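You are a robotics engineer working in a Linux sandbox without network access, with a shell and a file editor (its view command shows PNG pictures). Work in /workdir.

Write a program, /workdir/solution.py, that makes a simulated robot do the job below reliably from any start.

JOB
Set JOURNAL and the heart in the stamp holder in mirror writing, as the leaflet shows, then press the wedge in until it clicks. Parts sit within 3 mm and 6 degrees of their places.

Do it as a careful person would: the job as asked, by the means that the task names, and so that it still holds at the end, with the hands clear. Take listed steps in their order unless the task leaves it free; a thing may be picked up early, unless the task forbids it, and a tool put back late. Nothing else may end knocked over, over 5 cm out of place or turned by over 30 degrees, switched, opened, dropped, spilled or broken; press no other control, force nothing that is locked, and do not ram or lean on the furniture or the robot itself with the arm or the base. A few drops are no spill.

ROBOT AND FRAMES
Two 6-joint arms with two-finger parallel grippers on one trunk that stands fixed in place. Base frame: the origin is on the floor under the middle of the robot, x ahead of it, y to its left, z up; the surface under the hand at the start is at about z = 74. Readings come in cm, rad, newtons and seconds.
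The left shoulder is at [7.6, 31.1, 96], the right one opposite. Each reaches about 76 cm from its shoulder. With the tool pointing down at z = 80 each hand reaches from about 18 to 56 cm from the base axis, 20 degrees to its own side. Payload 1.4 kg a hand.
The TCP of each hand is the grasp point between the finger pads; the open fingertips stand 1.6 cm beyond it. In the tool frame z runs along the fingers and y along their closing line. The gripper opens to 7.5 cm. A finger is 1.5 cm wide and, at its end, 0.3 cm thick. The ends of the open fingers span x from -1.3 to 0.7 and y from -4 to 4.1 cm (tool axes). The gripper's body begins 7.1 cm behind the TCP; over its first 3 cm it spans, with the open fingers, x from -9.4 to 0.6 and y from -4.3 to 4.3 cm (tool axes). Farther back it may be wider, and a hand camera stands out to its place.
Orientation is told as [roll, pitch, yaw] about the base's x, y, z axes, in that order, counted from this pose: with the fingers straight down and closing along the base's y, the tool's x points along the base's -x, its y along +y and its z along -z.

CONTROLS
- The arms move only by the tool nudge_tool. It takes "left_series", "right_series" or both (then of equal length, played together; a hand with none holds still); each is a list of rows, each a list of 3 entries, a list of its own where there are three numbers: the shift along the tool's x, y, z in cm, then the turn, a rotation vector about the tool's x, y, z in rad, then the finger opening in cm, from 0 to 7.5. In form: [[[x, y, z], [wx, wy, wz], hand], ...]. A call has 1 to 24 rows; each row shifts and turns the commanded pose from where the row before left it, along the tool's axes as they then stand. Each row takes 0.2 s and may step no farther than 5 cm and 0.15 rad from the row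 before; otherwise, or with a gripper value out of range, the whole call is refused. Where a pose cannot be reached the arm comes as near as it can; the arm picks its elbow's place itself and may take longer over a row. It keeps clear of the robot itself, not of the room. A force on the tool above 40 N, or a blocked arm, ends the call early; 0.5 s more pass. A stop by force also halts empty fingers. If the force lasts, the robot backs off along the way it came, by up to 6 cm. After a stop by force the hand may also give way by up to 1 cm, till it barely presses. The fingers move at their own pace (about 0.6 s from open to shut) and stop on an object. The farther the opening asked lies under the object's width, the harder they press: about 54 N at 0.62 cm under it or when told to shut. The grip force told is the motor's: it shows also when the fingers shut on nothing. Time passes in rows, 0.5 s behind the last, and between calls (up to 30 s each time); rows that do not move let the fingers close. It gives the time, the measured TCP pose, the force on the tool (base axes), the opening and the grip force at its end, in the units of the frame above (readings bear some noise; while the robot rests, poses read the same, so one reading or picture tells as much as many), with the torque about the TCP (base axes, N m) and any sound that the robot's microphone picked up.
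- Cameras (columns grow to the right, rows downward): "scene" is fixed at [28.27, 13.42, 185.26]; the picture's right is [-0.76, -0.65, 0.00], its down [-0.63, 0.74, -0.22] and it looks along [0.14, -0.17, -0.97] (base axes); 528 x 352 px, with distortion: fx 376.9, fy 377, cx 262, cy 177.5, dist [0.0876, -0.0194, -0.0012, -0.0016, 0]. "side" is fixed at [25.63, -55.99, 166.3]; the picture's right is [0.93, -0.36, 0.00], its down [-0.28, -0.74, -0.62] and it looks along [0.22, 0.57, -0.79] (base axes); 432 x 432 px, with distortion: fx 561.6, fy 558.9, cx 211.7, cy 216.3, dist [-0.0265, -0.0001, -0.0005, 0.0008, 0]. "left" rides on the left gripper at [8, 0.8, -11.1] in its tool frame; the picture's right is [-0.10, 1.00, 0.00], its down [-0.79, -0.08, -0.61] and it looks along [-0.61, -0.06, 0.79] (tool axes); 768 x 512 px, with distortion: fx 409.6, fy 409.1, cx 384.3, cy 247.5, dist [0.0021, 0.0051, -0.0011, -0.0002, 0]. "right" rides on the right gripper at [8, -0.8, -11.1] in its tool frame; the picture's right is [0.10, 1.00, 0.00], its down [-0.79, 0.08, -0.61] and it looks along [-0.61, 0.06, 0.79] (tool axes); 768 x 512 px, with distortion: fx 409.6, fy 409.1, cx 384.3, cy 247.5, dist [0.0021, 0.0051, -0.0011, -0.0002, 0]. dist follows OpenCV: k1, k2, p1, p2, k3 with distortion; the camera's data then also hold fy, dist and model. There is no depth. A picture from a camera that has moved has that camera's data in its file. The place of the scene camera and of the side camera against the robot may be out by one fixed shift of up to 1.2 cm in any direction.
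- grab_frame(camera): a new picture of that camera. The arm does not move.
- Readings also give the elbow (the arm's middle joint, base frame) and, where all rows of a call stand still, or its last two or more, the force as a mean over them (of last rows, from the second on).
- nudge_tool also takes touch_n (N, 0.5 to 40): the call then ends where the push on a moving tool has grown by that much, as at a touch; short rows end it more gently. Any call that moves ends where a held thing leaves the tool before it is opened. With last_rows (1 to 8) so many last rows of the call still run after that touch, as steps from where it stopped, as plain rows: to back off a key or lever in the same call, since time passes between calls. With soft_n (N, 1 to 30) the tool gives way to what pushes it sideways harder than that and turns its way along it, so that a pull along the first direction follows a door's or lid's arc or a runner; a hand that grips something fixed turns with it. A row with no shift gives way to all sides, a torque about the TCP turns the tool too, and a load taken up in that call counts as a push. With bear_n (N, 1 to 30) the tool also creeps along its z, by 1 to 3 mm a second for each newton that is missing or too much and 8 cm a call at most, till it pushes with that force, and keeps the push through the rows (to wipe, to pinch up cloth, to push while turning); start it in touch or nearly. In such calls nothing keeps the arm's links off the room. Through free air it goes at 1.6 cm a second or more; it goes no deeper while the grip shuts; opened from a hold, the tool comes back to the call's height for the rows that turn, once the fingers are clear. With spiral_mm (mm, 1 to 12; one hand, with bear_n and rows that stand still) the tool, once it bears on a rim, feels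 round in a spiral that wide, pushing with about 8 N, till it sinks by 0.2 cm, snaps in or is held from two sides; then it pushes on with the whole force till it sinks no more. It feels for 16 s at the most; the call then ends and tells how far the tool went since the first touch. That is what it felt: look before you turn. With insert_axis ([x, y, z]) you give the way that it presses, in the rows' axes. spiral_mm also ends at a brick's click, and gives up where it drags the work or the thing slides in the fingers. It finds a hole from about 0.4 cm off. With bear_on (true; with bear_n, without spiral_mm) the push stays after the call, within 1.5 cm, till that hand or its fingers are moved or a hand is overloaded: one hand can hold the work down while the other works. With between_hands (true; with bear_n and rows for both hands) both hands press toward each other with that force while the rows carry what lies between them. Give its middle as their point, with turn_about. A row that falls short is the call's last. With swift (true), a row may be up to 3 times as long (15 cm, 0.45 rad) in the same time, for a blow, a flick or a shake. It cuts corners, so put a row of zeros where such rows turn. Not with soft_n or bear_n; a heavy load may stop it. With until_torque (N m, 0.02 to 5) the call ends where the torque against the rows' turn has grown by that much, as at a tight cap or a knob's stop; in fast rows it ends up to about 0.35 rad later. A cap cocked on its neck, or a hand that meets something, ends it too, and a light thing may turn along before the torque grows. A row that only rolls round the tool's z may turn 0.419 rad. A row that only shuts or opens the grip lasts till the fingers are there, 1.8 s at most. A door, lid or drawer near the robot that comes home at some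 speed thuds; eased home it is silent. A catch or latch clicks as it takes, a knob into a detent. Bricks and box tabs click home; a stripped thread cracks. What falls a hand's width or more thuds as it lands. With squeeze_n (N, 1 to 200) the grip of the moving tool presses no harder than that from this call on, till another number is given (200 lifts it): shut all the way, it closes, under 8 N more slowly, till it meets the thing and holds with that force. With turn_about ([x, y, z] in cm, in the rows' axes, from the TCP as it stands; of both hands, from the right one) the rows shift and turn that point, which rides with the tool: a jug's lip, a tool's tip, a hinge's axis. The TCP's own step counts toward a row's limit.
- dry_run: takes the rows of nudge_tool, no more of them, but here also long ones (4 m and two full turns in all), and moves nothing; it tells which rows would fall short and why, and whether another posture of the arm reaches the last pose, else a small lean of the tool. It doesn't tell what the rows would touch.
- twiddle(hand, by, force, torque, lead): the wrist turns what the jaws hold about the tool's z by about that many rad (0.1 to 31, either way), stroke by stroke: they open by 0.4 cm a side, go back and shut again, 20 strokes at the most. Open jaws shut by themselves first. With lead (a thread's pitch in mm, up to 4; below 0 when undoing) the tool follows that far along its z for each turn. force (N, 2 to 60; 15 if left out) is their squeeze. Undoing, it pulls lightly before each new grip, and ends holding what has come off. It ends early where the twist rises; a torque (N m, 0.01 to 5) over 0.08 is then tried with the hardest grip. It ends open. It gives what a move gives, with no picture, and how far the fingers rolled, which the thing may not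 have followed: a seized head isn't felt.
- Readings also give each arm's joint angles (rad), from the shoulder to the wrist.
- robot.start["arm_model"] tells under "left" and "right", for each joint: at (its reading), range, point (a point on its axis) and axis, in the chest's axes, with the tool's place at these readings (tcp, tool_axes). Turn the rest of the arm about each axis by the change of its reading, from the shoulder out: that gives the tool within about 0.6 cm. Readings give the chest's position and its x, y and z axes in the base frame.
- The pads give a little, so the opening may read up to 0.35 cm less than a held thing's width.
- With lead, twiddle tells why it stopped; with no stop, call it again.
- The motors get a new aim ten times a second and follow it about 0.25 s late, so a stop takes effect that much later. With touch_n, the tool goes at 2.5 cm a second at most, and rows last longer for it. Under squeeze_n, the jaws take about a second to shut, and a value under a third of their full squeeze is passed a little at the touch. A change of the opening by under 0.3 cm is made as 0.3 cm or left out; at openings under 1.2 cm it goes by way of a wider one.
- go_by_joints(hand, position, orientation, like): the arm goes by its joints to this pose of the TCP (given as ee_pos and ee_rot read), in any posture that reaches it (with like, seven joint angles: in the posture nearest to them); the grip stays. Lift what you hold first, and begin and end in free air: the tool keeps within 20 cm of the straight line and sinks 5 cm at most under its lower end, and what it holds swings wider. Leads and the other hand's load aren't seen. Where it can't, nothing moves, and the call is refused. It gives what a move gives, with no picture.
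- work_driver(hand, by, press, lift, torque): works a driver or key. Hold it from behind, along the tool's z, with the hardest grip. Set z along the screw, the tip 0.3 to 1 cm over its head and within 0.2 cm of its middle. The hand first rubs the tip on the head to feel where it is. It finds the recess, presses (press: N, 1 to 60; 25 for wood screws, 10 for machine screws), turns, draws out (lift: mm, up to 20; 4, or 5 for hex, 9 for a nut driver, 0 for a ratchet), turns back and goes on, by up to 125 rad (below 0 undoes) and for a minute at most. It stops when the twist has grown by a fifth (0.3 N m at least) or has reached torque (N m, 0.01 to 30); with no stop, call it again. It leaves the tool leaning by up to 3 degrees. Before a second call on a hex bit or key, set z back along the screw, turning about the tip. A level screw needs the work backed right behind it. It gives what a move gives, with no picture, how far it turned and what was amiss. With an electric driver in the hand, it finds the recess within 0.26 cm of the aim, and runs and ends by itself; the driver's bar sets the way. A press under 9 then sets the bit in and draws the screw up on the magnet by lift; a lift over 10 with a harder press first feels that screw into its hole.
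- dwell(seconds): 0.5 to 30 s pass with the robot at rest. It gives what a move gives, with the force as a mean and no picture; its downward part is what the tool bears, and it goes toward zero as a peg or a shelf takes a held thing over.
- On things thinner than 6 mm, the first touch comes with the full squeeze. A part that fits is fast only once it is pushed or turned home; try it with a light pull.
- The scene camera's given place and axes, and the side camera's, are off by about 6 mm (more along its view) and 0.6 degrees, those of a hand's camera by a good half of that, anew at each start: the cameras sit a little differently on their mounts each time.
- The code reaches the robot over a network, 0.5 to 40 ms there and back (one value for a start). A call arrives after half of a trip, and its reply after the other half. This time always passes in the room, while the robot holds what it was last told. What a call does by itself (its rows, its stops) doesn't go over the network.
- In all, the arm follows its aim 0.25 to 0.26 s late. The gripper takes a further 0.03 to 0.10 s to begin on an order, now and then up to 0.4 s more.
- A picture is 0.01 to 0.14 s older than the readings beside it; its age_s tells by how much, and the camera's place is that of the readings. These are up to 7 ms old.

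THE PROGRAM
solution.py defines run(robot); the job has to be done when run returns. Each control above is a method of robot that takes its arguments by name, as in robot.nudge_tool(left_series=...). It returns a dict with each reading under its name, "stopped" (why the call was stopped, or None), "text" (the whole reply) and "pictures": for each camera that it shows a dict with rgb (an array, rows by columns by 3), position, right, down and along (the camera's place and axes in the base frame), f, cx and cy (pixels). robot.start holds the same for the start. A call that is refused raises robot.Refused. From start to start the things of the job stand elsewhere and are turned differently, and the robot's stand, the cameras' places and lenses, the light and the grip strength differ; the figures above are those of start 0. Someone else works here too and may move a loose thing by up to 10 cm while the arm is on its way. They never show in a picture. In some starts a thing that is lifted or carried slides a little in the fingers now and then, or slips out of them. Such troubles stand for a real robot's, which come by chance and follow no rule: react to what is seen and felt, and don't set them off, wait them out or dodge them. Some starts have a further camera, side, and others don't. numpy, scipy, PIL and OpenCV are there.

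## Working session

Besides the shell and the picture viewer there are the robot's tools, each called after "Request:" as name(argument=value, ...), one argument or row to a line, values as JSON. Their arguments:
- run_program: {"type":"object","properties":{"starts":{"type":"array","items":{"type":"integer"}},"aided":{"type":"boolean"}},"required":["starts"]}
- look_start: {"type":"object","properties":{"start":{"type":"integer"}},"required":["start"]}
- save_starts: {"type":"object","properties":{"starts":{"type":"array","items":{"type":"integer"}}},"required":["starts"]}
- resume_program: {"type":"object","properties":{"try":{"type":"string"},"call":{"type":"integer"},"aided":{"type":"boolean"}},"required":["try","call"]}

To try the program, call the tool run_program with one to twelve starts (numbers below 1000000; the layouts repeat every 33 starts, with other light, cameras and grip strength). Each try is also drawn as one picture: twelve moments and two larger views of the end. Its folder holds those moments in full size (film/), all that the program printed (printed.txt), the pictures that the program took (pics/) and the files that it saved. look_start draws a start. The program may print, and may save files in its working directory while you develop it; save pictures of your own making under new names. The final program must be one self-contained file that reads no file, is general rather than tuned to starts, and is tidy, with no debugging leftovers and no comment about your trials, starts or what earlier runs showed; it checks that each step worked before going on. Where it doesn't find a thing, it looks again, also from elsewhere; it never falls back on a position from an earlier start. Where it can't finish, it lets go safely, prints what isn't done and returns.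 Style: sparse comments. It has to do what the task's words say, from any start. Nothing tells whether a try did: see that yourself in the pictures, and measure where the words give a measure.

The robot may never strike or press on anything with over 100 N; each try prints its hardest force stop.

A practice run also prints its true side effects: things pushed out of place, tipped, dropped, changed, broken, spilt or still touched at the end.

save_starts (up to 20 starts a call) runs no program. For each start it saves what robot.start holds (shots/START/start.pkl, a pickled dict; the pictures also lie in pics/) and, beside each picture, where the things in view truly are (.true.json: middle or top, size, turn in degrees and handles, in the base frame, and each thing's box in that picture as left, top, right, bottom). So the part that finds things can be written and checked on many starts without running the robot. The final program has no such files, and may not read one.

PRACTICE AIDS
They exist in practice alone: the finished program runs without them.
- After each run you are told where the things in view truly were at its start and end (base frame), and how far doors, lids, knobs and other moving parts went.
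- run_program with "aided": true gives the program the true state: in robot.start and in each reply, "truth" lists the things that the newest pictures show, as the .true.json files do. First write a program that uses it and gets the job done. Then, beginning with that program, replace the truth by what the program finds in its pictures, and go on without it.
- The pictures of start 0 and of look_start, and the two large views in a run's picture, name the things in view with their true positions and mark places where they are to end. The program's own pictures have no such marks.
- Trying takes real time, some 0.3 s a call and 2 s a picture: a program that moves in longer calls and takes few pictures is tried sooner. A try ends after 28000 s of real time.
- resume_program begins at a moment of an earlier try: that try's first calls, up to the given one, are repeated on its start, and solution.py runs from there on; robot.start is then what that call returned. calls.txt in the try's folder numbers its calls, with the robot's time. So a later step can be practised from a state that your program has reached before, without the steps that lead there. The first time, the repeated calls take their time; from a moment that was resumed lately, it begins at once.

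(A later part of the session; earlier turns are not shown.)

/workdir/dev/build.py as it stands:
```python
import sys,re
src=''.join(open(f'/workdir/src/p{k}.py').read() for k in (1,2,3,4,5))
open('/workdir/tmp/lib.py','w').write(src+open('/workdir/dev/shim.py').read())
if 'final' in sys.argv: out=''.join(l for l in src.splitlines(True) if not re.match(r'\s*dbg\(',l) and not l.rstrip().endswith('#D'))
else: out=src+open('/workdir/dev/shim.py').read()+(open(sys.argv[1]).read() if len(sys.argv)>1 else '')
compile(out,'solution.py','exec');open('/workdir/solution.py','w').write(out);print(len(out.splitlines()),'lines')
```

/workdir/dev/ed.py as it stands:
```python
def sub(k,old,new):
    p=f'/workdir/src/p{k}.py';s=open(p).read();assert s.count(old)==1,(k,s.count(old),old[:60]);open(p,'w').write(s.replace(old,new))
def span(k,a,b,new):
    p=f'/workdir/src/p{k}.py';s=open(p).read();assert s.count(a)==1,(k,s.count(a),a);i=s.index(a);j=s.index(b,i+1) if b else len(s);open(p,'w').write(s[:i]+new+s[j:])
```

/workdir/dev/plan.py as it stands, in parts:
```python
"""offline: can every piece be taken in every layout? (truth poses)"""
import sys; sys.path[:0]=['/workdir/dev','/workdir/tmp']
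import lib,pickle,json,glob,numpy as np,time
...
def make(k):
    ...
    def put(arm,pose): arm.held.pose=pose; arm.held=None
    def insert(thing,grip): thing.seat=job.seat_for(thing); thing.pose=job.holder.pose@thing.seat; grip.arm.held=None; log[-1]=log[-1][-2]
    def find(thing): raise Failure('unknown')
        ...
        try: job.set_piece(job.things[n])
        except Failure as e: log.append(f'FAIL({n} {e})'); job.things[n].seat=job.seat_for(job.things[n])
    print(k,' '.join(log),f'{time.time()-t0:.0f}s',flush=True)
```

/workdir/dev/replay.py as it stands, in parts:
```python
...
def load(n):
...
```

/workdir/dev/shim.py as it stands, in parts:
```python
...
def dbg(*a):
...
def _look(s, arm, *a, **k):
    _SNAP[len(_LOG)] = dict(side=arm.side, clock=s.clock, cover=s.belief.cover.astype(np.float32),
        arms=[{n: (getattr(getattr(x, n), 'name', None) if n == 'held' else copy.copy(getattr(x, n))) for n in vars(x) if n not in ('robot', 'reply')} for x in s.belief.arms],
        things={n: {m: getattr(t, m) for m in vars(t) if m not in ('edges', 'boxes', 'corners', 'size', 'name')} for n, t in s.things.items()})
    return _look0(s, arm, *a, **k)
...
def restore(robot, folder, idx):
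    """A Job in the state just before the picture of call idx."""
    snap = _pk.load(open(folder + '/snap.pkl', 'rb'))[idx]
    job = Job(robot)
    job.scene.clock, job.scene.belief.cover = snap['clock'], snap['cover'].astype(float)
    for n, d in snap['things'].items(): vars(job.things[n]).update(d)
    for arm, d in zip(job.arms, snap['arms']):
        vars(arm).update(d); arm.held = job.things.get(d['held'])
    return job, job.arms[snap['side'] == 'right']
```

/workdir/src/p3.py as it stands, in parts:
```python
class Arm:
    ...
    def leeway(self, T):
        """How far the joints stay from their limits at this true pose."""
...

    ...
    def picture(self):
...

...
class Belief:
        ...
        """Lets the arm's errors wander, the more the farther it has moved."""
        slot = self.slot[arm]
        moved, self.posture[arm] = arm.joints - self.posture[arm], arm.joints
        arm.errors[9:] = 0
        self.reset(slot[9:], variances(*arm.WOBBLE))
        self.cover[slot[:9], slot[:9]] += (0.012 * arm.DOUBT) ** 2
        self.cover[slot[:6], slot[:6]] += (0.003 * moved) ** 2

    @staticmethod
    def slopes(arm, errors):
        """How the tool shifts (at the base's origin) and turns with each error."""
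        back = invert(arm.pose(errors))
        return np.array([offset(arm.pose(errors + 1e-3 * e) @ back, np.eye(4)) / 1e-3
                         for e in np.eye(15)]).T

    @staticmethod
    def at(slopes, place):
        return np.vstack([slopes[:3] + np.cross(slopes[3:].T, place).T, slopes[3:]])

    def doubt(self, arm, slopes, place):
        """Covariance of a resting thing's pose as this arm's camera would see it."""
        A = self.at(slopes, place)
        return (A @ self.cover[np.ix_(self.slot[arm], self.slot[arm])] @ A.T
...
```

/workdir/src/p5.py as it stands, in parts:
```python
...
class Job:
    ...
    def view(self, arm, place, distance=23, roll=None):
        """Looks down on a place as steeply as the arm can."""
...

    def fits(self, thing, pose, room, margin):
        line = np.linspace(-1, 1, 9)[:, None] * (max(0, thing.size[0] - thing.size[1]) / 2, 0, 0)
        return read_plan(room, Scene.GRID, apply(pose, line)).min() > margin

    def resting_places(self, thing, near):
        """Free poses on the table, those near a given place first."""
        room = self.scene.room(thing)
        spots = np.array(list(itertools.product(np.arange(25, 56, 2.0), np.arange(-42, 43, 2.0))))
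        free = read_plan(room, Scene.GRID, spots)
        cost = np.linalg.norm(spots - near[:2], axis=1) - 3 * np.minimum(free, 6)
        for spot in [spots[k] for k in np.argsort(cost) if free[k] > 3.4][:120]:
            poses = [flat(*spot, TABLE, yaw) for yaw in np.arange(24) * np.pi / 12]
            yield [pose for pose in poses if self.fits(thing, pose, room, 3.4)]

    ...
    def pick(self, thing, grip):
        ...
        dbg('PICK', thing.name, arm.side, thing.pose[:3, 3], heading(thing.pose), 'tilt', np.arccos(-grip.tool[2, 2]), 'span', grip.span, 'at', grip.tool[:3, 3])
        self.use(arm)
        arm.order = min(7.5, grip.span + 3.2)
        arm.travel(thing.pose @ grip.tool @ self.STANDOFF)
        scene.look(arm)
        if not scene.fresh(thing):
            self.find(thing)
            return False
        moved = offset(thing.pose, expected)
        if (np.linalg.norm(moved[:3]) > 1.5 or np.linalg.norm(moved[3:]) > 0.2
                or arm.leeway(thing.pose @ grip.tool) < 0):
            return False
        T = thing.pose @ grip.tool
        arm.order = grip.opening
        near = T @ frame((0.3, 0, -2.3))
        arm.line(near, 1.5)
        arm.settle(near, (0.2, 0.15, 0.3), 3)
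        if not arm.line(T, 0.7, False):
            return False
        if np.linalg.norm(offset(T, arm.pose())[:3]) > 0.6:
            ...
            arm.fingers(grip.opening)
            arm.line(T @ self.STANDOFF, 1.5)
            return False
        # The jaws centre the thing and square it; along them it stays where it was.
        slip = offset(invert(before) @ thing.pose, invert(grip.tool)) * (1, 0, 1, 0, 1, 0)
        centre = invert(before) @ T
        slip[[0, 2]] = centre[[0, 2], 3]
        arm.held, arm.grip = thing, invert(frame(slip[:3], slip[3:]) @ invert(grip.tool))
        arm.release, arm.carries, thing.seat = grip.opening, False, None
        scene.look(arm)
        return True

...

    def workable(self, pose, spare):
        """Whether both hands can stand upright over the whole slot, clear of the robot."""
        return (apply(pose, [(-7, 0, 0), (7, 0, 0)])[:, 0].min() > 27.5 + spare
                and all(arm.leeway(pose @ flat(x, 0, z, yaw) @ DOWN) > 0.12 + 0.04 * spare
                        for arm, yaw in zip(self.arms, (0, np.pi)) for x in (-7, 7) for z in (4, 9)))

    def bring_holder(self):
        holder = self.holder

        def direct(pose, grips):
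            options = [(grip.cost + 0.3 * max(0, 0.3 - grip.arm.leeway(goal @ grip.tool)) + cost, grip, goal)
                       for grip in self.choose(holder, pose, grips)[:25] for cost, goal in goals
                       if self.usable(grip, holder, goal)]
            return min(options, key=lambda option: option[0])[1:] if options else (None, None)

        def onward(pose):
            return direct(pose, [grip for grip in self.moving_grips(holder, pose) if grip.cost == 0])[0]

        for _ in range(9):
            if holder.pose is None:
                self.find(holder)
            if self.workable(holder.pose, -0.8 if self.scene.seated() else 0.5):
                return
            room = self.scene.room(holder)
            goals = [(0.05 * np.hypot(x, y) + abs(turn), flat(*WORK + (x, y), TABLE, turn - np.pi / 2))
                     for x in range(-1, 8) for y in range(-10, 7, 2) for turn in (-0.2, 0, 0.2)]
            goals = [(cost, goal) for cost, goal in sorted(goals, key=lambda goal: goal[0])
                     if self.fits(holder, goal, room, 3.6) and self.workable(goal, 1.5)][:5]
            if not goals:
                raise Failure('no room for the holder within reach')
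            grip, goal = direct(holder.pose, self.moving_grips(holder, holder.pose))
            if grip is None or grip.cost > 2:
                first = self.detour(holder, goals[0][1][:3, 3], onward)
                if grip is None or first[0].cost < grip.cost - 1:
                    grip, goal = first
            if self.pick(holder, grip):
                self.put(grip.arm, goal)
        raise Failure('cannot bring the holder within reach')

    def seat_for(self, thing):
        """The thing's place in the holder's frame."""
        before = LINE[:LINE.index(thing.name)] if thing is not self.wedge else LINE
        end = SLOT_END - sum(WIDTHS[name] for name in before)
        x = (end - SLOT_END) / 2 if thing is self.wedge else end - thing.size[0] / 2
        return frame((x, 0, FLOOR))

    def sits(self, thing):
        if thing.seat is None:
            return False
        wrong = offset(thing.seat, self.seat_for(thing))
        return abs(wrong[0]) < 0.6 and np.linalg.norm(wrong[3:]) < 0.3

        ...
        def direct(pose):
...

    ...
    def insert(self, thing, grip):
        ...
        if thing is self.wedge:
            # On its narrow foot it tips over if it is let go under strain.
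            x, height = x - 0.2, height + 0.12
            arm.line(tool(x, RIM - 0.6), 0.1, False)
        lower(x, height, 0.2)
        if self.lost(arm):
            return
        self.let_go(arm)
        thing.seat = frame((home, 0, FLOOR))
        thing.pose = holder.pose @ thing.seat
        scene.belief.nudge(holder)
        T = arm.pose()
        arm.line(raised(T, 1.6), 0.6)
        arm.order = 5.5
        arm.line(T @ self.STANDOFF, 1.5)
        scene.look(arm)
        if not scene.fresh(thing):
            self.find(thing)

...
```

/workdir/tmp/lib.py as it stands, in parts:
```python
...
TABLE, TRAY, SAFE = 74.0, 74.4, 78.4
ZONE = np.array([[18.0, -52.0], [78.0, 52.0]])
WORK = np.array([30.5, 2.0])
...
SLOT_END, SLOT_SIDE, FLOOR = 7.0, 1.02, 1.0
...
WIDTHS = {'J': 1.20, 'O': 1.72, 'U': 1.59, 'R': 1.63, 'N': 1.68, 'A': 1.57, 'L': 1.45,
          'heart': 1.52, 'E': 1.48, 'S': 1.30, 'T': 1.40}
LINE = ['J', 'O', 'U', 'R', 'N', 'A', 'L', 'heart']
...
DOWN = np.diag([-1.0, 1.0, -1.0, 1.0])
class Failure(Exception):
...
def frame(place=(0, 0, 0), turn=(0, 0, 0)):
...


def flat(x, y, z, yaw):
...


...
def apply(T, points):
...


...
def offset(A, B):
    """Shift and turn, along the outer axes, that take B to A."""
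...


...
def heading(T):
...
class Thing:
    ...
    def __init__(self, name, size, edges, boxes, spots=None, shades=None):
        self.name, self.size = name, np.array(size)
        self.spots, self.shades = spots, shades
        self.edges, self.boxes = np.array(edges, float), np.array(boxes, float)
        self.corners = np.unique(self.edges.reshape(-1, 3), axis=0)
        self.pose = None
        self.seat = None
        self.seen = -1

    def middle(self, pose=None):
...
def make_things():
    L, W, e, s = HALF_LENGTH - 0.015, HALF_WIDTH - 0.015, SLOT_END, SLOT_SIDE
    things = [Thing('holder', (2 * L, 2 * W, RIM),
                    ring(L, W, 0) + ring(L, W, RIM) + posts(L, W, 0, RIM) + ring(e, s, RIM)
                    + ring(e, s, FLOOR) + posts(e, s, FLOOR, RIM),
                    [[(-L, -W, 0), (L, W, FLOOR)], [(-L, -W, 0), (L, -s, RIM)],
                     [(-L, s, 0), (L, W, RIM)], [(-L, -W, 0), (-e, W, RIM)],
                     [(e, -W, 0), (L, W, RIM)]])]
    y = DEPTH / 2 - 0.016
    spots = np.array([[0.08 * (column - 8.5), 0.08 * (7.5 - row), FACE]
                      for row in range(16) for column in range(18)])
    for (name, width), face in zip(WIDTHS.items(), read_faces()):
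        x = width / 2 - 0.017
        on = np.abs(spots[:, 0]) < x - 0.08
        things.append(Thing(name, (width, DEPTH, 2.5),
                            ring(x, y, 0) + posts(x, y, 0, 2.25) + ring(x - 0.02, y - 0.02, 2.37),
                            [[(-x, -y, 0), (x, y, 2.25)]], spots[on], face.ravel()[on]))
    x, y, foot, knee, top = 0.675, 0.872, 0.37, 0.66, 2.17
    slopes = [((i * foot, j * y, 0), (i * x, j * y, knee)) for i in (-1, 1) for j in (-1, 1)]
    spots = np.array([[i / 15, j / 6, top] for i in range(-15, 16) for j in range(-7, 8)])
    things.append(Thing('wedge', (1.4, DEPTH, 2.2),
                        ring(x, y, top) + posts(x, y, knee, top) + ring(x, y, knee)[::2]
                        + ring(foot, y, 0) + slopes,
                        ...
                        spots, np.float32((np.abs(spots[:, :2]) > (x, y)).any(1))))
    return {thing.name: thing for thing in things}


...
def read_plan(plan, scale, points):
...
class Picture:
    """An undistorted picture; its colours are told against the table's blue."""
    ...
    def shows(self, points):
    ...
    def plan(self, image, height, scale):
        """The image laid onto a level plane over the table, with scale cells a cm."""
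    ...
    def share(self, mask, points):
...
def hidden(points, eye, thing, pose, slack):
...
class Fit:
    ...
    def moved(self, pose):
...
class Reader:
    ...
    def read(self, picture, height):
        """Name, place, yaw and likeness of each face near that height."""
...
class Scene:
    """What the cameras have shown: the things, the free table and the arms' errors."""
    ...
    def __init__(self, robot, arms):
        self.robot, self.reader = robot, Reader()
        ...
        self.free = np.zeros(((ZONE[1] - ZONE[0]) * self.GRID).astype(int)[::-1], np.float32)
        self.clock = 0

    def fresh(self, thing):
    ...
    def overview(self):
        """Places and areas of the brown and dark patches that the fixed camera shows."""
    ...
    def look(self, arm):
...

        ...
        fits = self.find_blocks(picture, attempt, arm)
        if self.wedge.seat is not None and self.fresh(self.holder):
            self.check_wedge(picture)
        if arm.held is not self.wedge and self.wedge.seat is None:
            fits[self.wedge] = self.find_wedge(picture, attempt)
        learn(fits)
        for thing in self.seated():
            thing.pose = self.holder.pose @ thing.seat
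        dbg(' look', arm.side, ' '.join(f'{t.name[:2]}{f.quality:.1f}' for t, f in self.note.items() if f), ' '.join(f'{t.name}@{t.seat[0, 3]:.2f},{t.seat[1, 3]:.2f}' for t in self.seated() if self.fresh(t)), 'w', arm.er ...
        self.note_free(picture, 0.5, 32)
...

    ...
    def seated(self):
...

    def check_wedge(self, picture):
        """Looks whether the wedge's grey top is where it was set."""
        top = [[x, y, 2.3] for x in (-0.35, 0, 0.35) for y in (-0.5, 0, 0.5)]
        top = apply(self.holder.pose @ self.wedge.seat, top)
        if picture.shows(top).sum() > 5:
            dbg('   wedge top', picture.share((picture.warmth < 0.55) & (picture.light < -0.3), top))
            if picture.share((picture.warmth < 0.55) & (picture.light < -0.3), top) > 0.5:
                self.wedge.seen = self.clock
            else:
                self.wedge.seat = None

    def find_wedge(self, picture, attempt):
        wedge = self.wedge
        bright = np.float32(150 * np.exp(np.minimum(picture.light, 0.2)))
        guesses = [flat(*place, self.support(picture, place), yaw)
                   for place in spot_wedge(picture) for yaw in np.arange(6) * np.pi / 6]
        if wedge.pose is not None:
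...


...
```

```bash
cd /workdir && cat > tmp/e1.py <<'E'
import sys; sys.path[:0]=['/workdir/dev']
from ed import *
span(5,"    def workable(self, pose, spare):","    def bring_holder(self):",'''    def workable(self, pose, spare):
        """Whether both hands can stand upright over the whole slot, clear of the robot."""
        ends = apply(pose, [(-SLOT_END, 0, 0), (SLOT_END, 0, 0)])[:, 0]
        return (ends - spare > (27.5, 25.0)).all() and all(
            arm.leeway(pose @ flat(x, 0, z, yaw) @ DOWN) > 0.12 + 0.04 * spare
            for arm, yaw in zip(self.arms, (0, np.pi)) for x in (-SLOT_END, SLOT_END) for z in (4, 9))

    def work_places(self):
        """The best poses for the holder, with their costs."""
        room, places = self.scene.room(self.holder), []
        for x, y, turn in itertools.product(range(-4, 7), range(-10, 7, 2), np.arange(-2, 3) * 0.15):
            pose = flat(*WORK + (x, y), TABLE, turn - np.pi / 2)
            margin = self.margin(self.holder, pose, room)
            if margin > 2.4 and self.workable(pose, 0.4):
                tight = 0.6 * max(0, 3.8 - margin) + 0.25 * (not self.workable(pose, 1.5))
                places.append((0.05 * np.hypot(x, y) + abs(turn) + tight, pose))
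        if not places:
            raise Failure('no room for the holder within reach')
        return sorted(places, key=lambda place: place[0])[:5]

''')
span(5,"            if self.workable(holder.pose, -0.8 if","            grip, goal = direct(holder.pose",'''            if self.workable(holder.pose, -0.7):
                return
            goals = self.work_places()
''')
span(5,"    def fits(self, thing, pose, room, margin):","    def resting_places",'''    @staticmethod
    def margin(thing, pose, room):
        """How far the thing's middle line stays from all else at this pose."""
        line = np.linspace(-1, 1, 9)[:, None] * (max(0, thing.size[0] - thing.size[1]) / 2, 0, 0)
        return read_plan(room, Scene.GRID, apply(pose, line)).min()

''')
sub(5,"if self.fits(thing, pose, room, 3.4)]","if self.margin(thing, pose, room) > 3.4]")
sub(5,"return abs(wrong[0]) < 0.6 and","return abs(wrong[0]) < 0.9 and")
sub(5,"""        thing.seat = frame((home, 0, FLOOR))
        thing.pose = holder.pose @ thing.seat
""","""        scene.wedged |= thing is self.wedge
        for piece in [thing] + [other for other in scene.seated() if self.sits(other)]:
            piece.seat = self.seat_for(piece)
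            piece.pose = holder.pose @ piece.seat
""")
sub(5,"""        arm.release, arm.carries, thing.seat = grip.opening, False, None
""","""        arm.release, arm.carries, thing.seat = grip.opening, False, None
        scene.wedged &= thing is not self.wedge
""")
sub(5,"""        moved = offset(thing.pose, expected)
        if (np.linalg.norm(moved[:3]) > 1.5 or np.linalg.norm(moved[3:]) > 0.2
                or arm.leeway(thing.pose @ grip.tool) < 0):
""","""        moved = offset(thing.pose, expected)
        if (np.linalg.norm(moved[:3]) > 1.5 or np.linalg.norm(moved[3:]) > 0.2
                or arm.leeway(thing.pose @ grip.tool) < 0 or self.sits(thing)):
""")
span(5,"    def seat_for(self, thing):","    def sits(self, thing):","")
s=open('/workdir/src/p5.py').read()
import re
s=re.sub(r"self\.seat_for\(([\w.]+)\)",r"\1.home",s); open('/workdir/src/p5.py','w').write(s)
sub(2,"""        self.pose = None
        self.seat = None
        self.seen = -1
""","""        # Its pose in the base frame; its actual and its due pose in the holder's.
        self.pose = self.seat = self.home = None
        self.seen = -1
""")
sub(2,"""    return {thing.name: thing for thing in things}
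""","""    things, end = {thing.name: thing for thing in things}, SLOT_END
    for name in LINE:
        things[name].home = frame((end - WIDTHS[name] / 2, 0, FLOOR))
        end -= WIDTHS[name]
    things['wedge'].home = frame(((end - SLOT_END) / 2, 0, FLOOR))
    return things
""")
sub(5,"""        if thing.seat is None:
            return False
        wrong""","""        if thing.seat is None or thing.home is None:
            return False
        wrong""")
sub(4,"        self.clock = 0\n","        self.clock, self.wedged = 0, False\n")
sub(4,"""        if self.wedge.seat is not None and self.fresh(self.holder):
            self.check_wedge(picture)
""","""        if self.wedged and self.fresh(self.holder):
            self.check_wedge(picture)
""")
span(4,"    def check_wedge(self, picture):","    def find_wedge(",'''    def check_wedge(self, picture):
        """Looks whether the wedge's grey top is where it was set."""
        wedge, eye = self.wedge, picture.pose[:3, 3]
        top = [[x, y, 2.2] for x in (-0.35, 0, 0.35) for y in (-0.5, 0, 0.5)]
        top = apply(self.holder.pose @ wedge.home, top)
        shown = picture.shows(top)
        for other in self.seated():
            if other is not wedge:
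                shown &= ~hidden(top, eye, other, self.holder.pose @ other.seat, 0.25)
        ray = eye - top[4]
        if shown.sum() > 5 and ray[2] > 0.6 * np.linalg.norm(ray):
            grey = picture.share((picture.warmth < 0.55) & (picture.light < -0.3), top[shown])
            dbg('   wedge top', grey)
            wedge.seat, wedge.seen = (wedge.home, self.clock) if grey > 0.5 else (None, wedge.seen)

''')
sub(4,"""        for thing in self.seated():
            thing.pose = self.holder.pose @ thing.seat
""","""        self.wedged &= self.wedge.seat is not None or not self.fresh(self.wedge)
        for thing in self.seated():
            thing.pose = self.holder.pose @ thing.seat
""")
E
python tmp/e1.py; sed -i 's/job.seat_for(thing)/thing.home/; s/job.seat_for(job.things\[n\])/job.things[n].home/' dev/plan.py; sed -i "s/dict(side=arm.side, clock=s.clock,/dict(side=arm.side, clock=s.clock, free=s.free.astype(np.float16), wedged=s.wedged,/; s/    for n, d in snap\['things'\].items(): vars(job.things\[n\]).update(d)/    job.scene.free = snap.get('free', job.scene.free).astype(np.float32); job.scene.wedged = snap.get('wedged', snap['things']['wedge']['seat'] is not None)\n&/" dev/shim.py; python dev/build.py; cat > tmp/wp.py <<'E'
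import sys; sys.path[:0]=['/workdir/dev','/workdir/tmp']
from plan import *
for k in range(33):
    job=make(k); job.scene.free[:]=0; job.scene.overview(); t=time.time()
    try:
        c,p=job.work_places()[0]; print(k,round(c,2),p[:2,3],round(heading(p)+np.pi/2,2),round(job.margin(job.holder,p,job.scene.room(job.holder)),1),round(time.time()-t,1), end=' | ')
    except Failure as e: print(k,e)
E
python tmp/wp.py 2>&1 | tail; grep -n "home" src/p5.py | cut -c1-140
```

```text
1708 lines
0 0.0 [30.5  2. ] 0.0 9.4 0.2 | 1 0.0 [30.5  2. ] 0.0 4.5 0.1 | 2 0.83 [27.5 -6. ] -0.15 4.0 0.0 | 3 0.0 [30.5  2. ] 0.0 10.5 0.2 | 4 no room for the holder within reach
5 no room for the holder within reach
6 0.0 [30.5  2. ] 0.0 7.0 0.1 | 7 0.18 [33.5  0. ] 0.0 4.0 0.1 | 8 no room for the holder within reach
9 0.0 [30.5  2. ] 0.0 7.5 0.1 | 10 0.0 [30.5  2. ] 0.0 7.5 0.1 | 11 0.0 [30.5  2. ] 0.0 12.5 0.2 | 12 0.0 [30.5  2. ] 0.0 10.7 0.2 | 13 0.0 [30.5  2. ] 0.0 6.1 0.1 | 14 0.36 [29.5  4. ] 0.0 4.0 0.0 | 15 0.0 [30.5  2. ] 0.0 12.5 0.2 | 16 0.0 [30.5  2. ] 0.0 5.0 0.1 | 17 0.7 [27.5  2. ] -0.3 3.8 0.0 | 18 0.2 [30.5 -2. ] 0.0 4.0 0.1 | 19 0.0 [30.5  2. ] 0.0 12.5 0.2 | 20 0.0 [30.5  2. ] 0.0 12.5 0.2 | 21 0.0 [30.5  2. ] 0.0 12.5 0.2 | 22 0.0 [30.5  2. ] 0.0 12.5 0.2 | 23 0.0 [30.5  2. ] 0.0 6.6 0.1 | 24 0.0 [30.5  2. ] 0.0 6.5 0.1 | 25 0.0 [30.5  2. ] 0.0 7.7 0.1 | 26 0.2 [29.5  2. ] -0.15 4.0 0.1 | 27 0.0 [30.5  2. ] 0.0 5.8 0.1 | 28 0.0 [30.5  2. ] 0.0 7.7 0.2 | 29 0.0 [30.5  2. ] 0.0 4.3 0.1 | 30 0.0 [30.5  2. ] 0.0 6.0 0.1 | 31 0.0 [30.5  2. ] 0.0 12.5 0.2 | 32 0.0 [30.5  2. ] 0.0 12.5 0.2 | 336:        if thing.seat is None or thing.home is None:
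338:        wrong = offset(thing.seat, thing.home)
343:            goal = self.holder.pose @ thing.home
370:        home = thing.home[0, 3]
396:            if min(arm.leeway(tool(home, z)) for z in (FLOOR, RIM + 2)) < 0:
402:                over, x = min(front - 1.3, home - 0.6), home + 0.35
419:            arm.line(tool(home + 0.35, RIM - 0.5), 0.25, False)
420:            if standing()[0] > home + 0.2:
422:        dbg('  slid', standing() - (home, 0, 0), arm.reply[arm.side + '_wrist_force'])
434:            piece.seat = piece.home
448:        middle = self.wedge.home[0, 3] + 0.05
```

```bash
cd /workdir && cat > tmp/wp2.py <<'E'
import sys; sys.path[:0]=['/workdir/dev','/workdir/tmp']
from plan import *
rows=[]
for k in (1,2,4,5,8,17):
    job=make(k); job.scene.free[:]=0; job.scene.overview()
    p=Picture(job.robot.start['pictures']['scene'])
    im=np.dstack([p.plan(p.rgb[...,c],TABLE,3) for c in (2,1,0)]).clip(0,255).astype(np.uint8)
    fr=cv2.resize(np.uint8(job.scene.free*255),im.shape[1::-1],interpolation=cv2.INTER_NEAREST)
    for a in (im,):
        cv2.rectangle(a,tuple(int(v) for v in (WORK-(2,8.2)-ZONE[0])*3),tuple(int(v) for v in (WORK+(2,8.2)-ZONE[0])*3),(0,255,0))
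    rows.append(np.vstack([im,np.dstack([fr]*3)]))
cv2.imwrite('tmp/a.png',np.hstack(rows))
E
python tmp/wp2.py 2>&1 | tail
```

```text
(no output)
```

View /workdir/tmp/a.png

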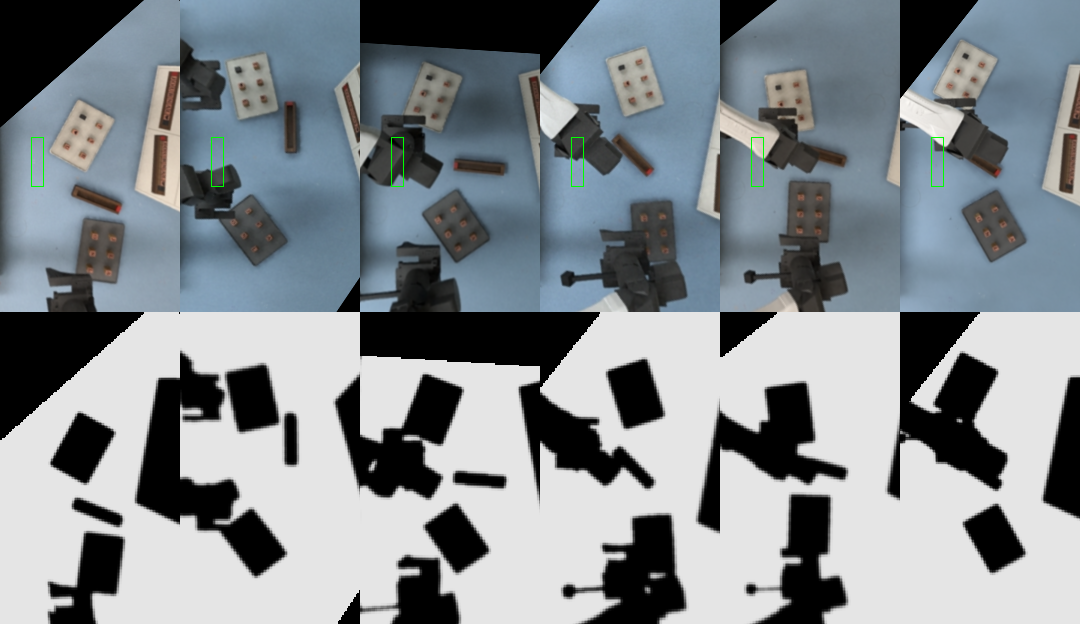

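```bash
cd /workdir && cat > tmp/e1.py <<'E'
import sys; sys.path[:0]=['/workdir/dev']
from ed import *
sub(5,"""        if not places:
            raise Failure('no room for the holder within reach')
""","")
sub(5,"""            goals = self.work_places()
""","""            goals = self.work_places()
            if not goals:
                for arm in self.arms:
                    self.view(arm, WORK, 27)
                continue
""")
E
python tmp/e1.py; python dev/build.py; python - <<'E'
import glob,re,numpy as np
for r in sorted(glob.glob('runs/02[238]_*')):
    first=True; out=[]
    for l in open(r+'/dbg.txt'):
        if ' shut ' in l: first=True
        m=re.match(r'\s*(\d+)\s+hand (\w+) ([\d.]+) (\d+) \[(.*)\]',l)
        if m:
            v=np.array(m[5].split(),float)
            if not first and (np.linalg.norm(v[:3])>0.25 or abs(v[4])>0.1): out.append(f'{m[1]}:{m[2]} q{m[3]} {v[[0,2,4]]}')
            first=False
    print(r[5:],'slip' if 'slipped' in open(r+'/printed.txt').read() else '',' | '.join(out))
E
```

```text
1710 lines
022_start10  
022_start13  
022_start16  
022_start17 slip 
022_start18  25:holder q0.51 [ 0.16 -0.07 -0.01] | 307:wedge q0.57 [ 0.24 -0.    0.12]
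022_start20  
022_start24  323:wedge q0.53 [ 0.22 -0.12  0.1 ]
022_start5  27:holder q0.56 [ 0.15 -0.11  0.  ]
023_start39  
023_start5  
023_start54  28:holder q0.55 [ 0.16  0.35 -0.01]
023_start55  
023_start59  117:R q0.64 [ 0.22 -0.01  0.11]
023_start60  130:R q0.60 [0.31 0.   0.16] | 133:R q0.55 [-0.23  0.03 -0.11]
023_start61  
023_start63  
023_start64  
023_start65  331:wedge q0.57 [ 0.22 -0.02  0.11]
028_start66  156:R q0.44 [ 0.26 -0.    0.13] | 275:heart q0.63 [ 0.27 -0.02  0.14]
028_start67  
028_start68  27:holder q0.45 [ 0.19 -0.35  0.03]
028_start69  253:heart q0.63 [0.33 0.02 0.17] | 277:heart q0.49 [-0.22  0.03 -0.11]
028_start70  206:L q0.50 [ 0.26 -0.04  0.12]
028_start73  
028_start74  220:heart q0.56 [0.21 0.01 0.11] | 239:wedge q0.50 [ 0.21 -0.02  0.11]
028_start75  118:R q0.57 [ 0.36 -0.02  0.19] | 249:heart q0.68 [ 0.32 -0.01  0.15]
028_start77  290:heart q0.56 [ 0.21 -0.    0.12]
028_start78  155:R q0.32 [0.23 0.01 0.12] | 298:heart q0.59 [0.24 0.01 0.12]
```

```bash
cd /workdir && grep -v -e ends -e like runs/022_start17/dbg.txt | sed -n 8,26p | cut -c1-170; python - <<'E'
import pickle
L=pickle.load(open('/workdir/runs/022_start17/log.pkl','rb'))
for i in range(20,32):
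    r=L[i][2]; print(i,L[i][0],r['stopped'],r['time_s'],[ (r[s+'_opening'],r[s+'_grasp_force'],r[s+'_ee_pos']) for s in('left','right')], [l for l in r['text'].split('\n') if 'heard' in l])
E
grep -l slipped runs/*/printed.txt
```

```text
 14  look right he0.6 U0.7 R0.9 T0.7 S0.8 we0.9  w [ 0.02 -0.02  0.01]
 16    wedge 2.77 [ 41.71 -34.15  74.29]
 16  look right he0.7 R0.9 U0.8 T0.6 S0.7 we0.8  w [ 0.02 -0.01 -0.04]
 16 PICK holder left [46.27  0.92 73.97] 0.61 tilt 0.00 span 3.64 at [-0.1   0.    2.45]
 19  look left ho0.7 O0.8  w [ 0.   -0.02  0.02]
 23  at grip [-0.06 -0.07  0.04]
 24  shut 3.55 [-0.04 -0.03  0.06]
 25   hand holder 0.59 237 [ 0.01 -0.17 -0.27  0.09  0.01 -0.  ]
 25  look left   w [0. 0. 0.]
 25 PUT holder [28.  0. 74.] -1.57
 26 STOP stopped in row 4 (left hand): the held thing left the tool; the commanded pose is now the measured one time_s: 49.2
left_ee_pos: [45.14, 0.24, 80.5]
left_ee_rot: [-0.005, 0.033, 0.607]
left_wrist_force: [1.8, -1.4, 0.7]
left_moment: [0.03, 0.04, -0.01]
left_opening: 0.0
left_grasp_force: 39.7
left_joint angles: [0.557, 1.126, 0.0, 0.803, 1.22, 1.538, 1.164]
left_elbow: [27.9, 16.28, 107.41]
20 nudge_tool None 42.9 [(5.2, 0.2, [44.87, 0.06, 78.63]), (7.5, 0.1, [24.03, -47.37, 91.75])] []
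21 nudge_tool None 43.6 [(5.2, 0.0, [44.74, -0.01, 78.48]), (7.5, 0.1, [24.03, -47.37, 91.75])] []
22 nudge_tool None 45.2 [(5.2, 0.0, [45.11, 0.23, 76.05]), (7.5, 0.1, [24.03, -47.37, 91.75])] []
23 nudge_tool None 46.1 [(5.2, 0.0, [45.25, 0.16, 76.21]), (7.5, 0.0, [24.03, -47.37, 91.75])] []
24 nudge_tool None 47.6 [(3.55, 54.9, [45.15, 0.08, 76.17]), (7.5, 0.1, [24.03, -47.37, 91.75])] []
runs/022_start17/printed.txtTraceback (most recent call last):
  File "<stdin>", line 4, in <module>
KeyError: 'time_s'
```

```bash
cd /workdir && cat > tmp/mv.py <<'E'
import pickle, numpy as np,glob,sys,os
for r in sorted(sum([glob.glob(a) for a in sys.argv[1:]],[])):
  if not os.path.exists(r+'/log.pkl'): continue
  L=pickle.load(open(r+'/log.pkl','rb')); last={}; out=[]; near={}
  for i,l in enumerate(L):
    rep=l[2]
    if 'left_ee_pos' in rep:
        for n,(p,j) in last.items():
            if min(np.linalg.norm(np.subtract(rep[s+'_ee_pos'],p)) for s in('left','right'))<(10 if 'holder' in n else 3.5): near[n]=True
    tr=rep.get('truth')
    if (l[0]=='grab_frame' or i==0) and tr:
        tr=tr['things'] if isinstance(tr,dict) else tr
        for t in tr:
            n=t['name']; p=np.array(t['centre'])
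            if n in last and np.linalg.norm(p-last[n][0])>0.8 and not near.get(n): out.append(f'{n} {last[n][1]}->{i} {np.round(p-last[n][0],1)}')
            last[n]=(p,i)
  if out: print(r[5:],' | '.join(out))
E
python tmp/mv.py 'runs/01[5-9]_*' 'runs/02[0238]_*' 2>&1 | cut -c1-250 | tail -30
```

```text
(no output)
```

```bash
cd /workdir && python - <<'E'
import glob,re,numpy as np,os
n=0
for r in sorted(glob.glob('runs/0[12]*')):
    if not os.path.exists(r+'/dbg.txt'): continue
    prev=None; out=[]; T=open(r+'/dbg.txt').read(); n+='INSERT wedge' in T
    for l in T.split('\n'):
        m=re.match(r'\s*(\d+) PICK (\w+) (\w+) \[(.*?)\] (\S+)',l)
        if m:
            p=np.array(m[4].split(),float)
            if prev and prev[0]==m[2]: out.append(f'{m[1]}:{m[2]} {np.round((p-prev[1])[:2],1)} {float(m[5])-prev[2]:.2f}')
            prev=(m[2],p,float(m[5]))
        if ' shut ' in l: prev=None
    if out: print(r[5:],' | '.join(out)[:200])
print(n)
E
for r in runs/028_*; do echo $r $(grep ' find' $r/dbg.txt | head -6| cut -c1-30); done
```

```text
015_start1 91:U [ 4.4 -1.2] -0.01
015_start23 116:R [-4.9 -3.5] -0.04
016_start0 163:R [-4.5 -2.5] -0.03
016_start15 304:A [2.6 7.4] -0.08
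016_start19 293:wedge [-0.  0.] 0.00 | 297:wedge [-0.  0.] 0.00 | 301:wedge [-0.  0.] 0.00 | 305:wedge [-0. -0.] 0.00 | 309:wedge [-0. -0.] -0.01 | 313:wedge [0. 0.] 0.00 | 317:wedge [-0. -0.] 0.00 | 321:wedge [0
016_start24 39:holder [ 0.1 -0.1] 0.00
016_start25 79:O [5.6 2.3] -0.03
017_start11 195:N [ 4.2 -5.2] 0.02
017_start14 44:J [0.3 0.4] 0.01
017_start3 21:holder [0.4 0.8] 0.01 | 23:holder [6.8 6.2] 0.01
017_start4 24:holder [0.4 0.6] 0.02 | 228:L [-4.2  6.8] 0.18
017_start5 19:holder [ 1.2 -1.2] -0.02 | 58:J [-0.2 -0.1] -0.02
017_start9 19:holder [ 0.9 -0.7] 0.00
022_start10 199:L [ 4.3 -7.5] 0.01
022_start13 18:holder [-3.7 -1.4] 0.00 | 22:holder [-0.  -0.2] 0.01 | 26:holder [-0. -0.] 0.00
022_start17 224:heart [-0.4  6.4] -0.05
022_start20 94:O [ 3.6 -3.2] 0.01
023_start54 39:holder [ 0.9 -0.7] -0.01
023_start64 18:holder [0.6 0.4] 0.00
023_start65 75:O [ 5.8 -1.9] -0.02
028_start73 134:U [ 3.  -3.9] 0.00
028_start77 18:holder [-1.8  0.6] 0.03 | 256:L [ 3.5 -5.9] -0.01
028_start78 217:A [-8.8 -1.4] 0.00
45
runs/028_start66 72 find J [33.67 -5.47] 191 find N [32.36 -1.03] 216 find A [32.02 0.17]
runs/028_start67
runs/028_start68 56 find J [30.68 -4.99] 85 find O [30.82 -4.1 ] 168 find N [30.86 -0.31] 206 find A [30.86 0.85]
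runs/028_start69 71 find J [30.9 -4.23] 98 find O [30.93 -3.28] 188 find N [30.92 0.46]
runs/028_start70 55 find J [29.67 -5.18] 85 find O [29.78 -4.1 ] 151 find N [30.22 -0.01] 176 find A [30.16 1.31]
runs/028_start73 92 find J [30.62 -4.28] 119 find O [30.64 -3.23] 132 find U [ 41.94 -20.33] 199 find N [30.5 0.57] 238 find A [30.57 1.71]
runs/028_start74 58 find J [30.04 -4.45] 88 find O [29.91 -3.35] 158 find N [29.93 0.9 ] 185 find A [29.87 2.15] 290 find heart [29.69 3.69] 296 find wedge [29.61 5.35]
runs/028_start75 55 find J [30.67 -4.68] 85 find O [30.78 -3.66] 182 find N [30.66 0.07] 211 find A [30.59 1.01]
runs/028_start77 70 find J [28.79 -4.64] 112 find O [28.94 -3.66] 216 find N [29.11 0.11] 241 find A [29.39 -2.08]
runs/028_start78 18 find holder [53.02 12.42] 69 find J [30.42 -4.07] 109 find O [30.43 -2.88] 202 find N [30.32 1.19] 215 find A [50.91 32.89] 308 find heart [30.09 4.77]
```

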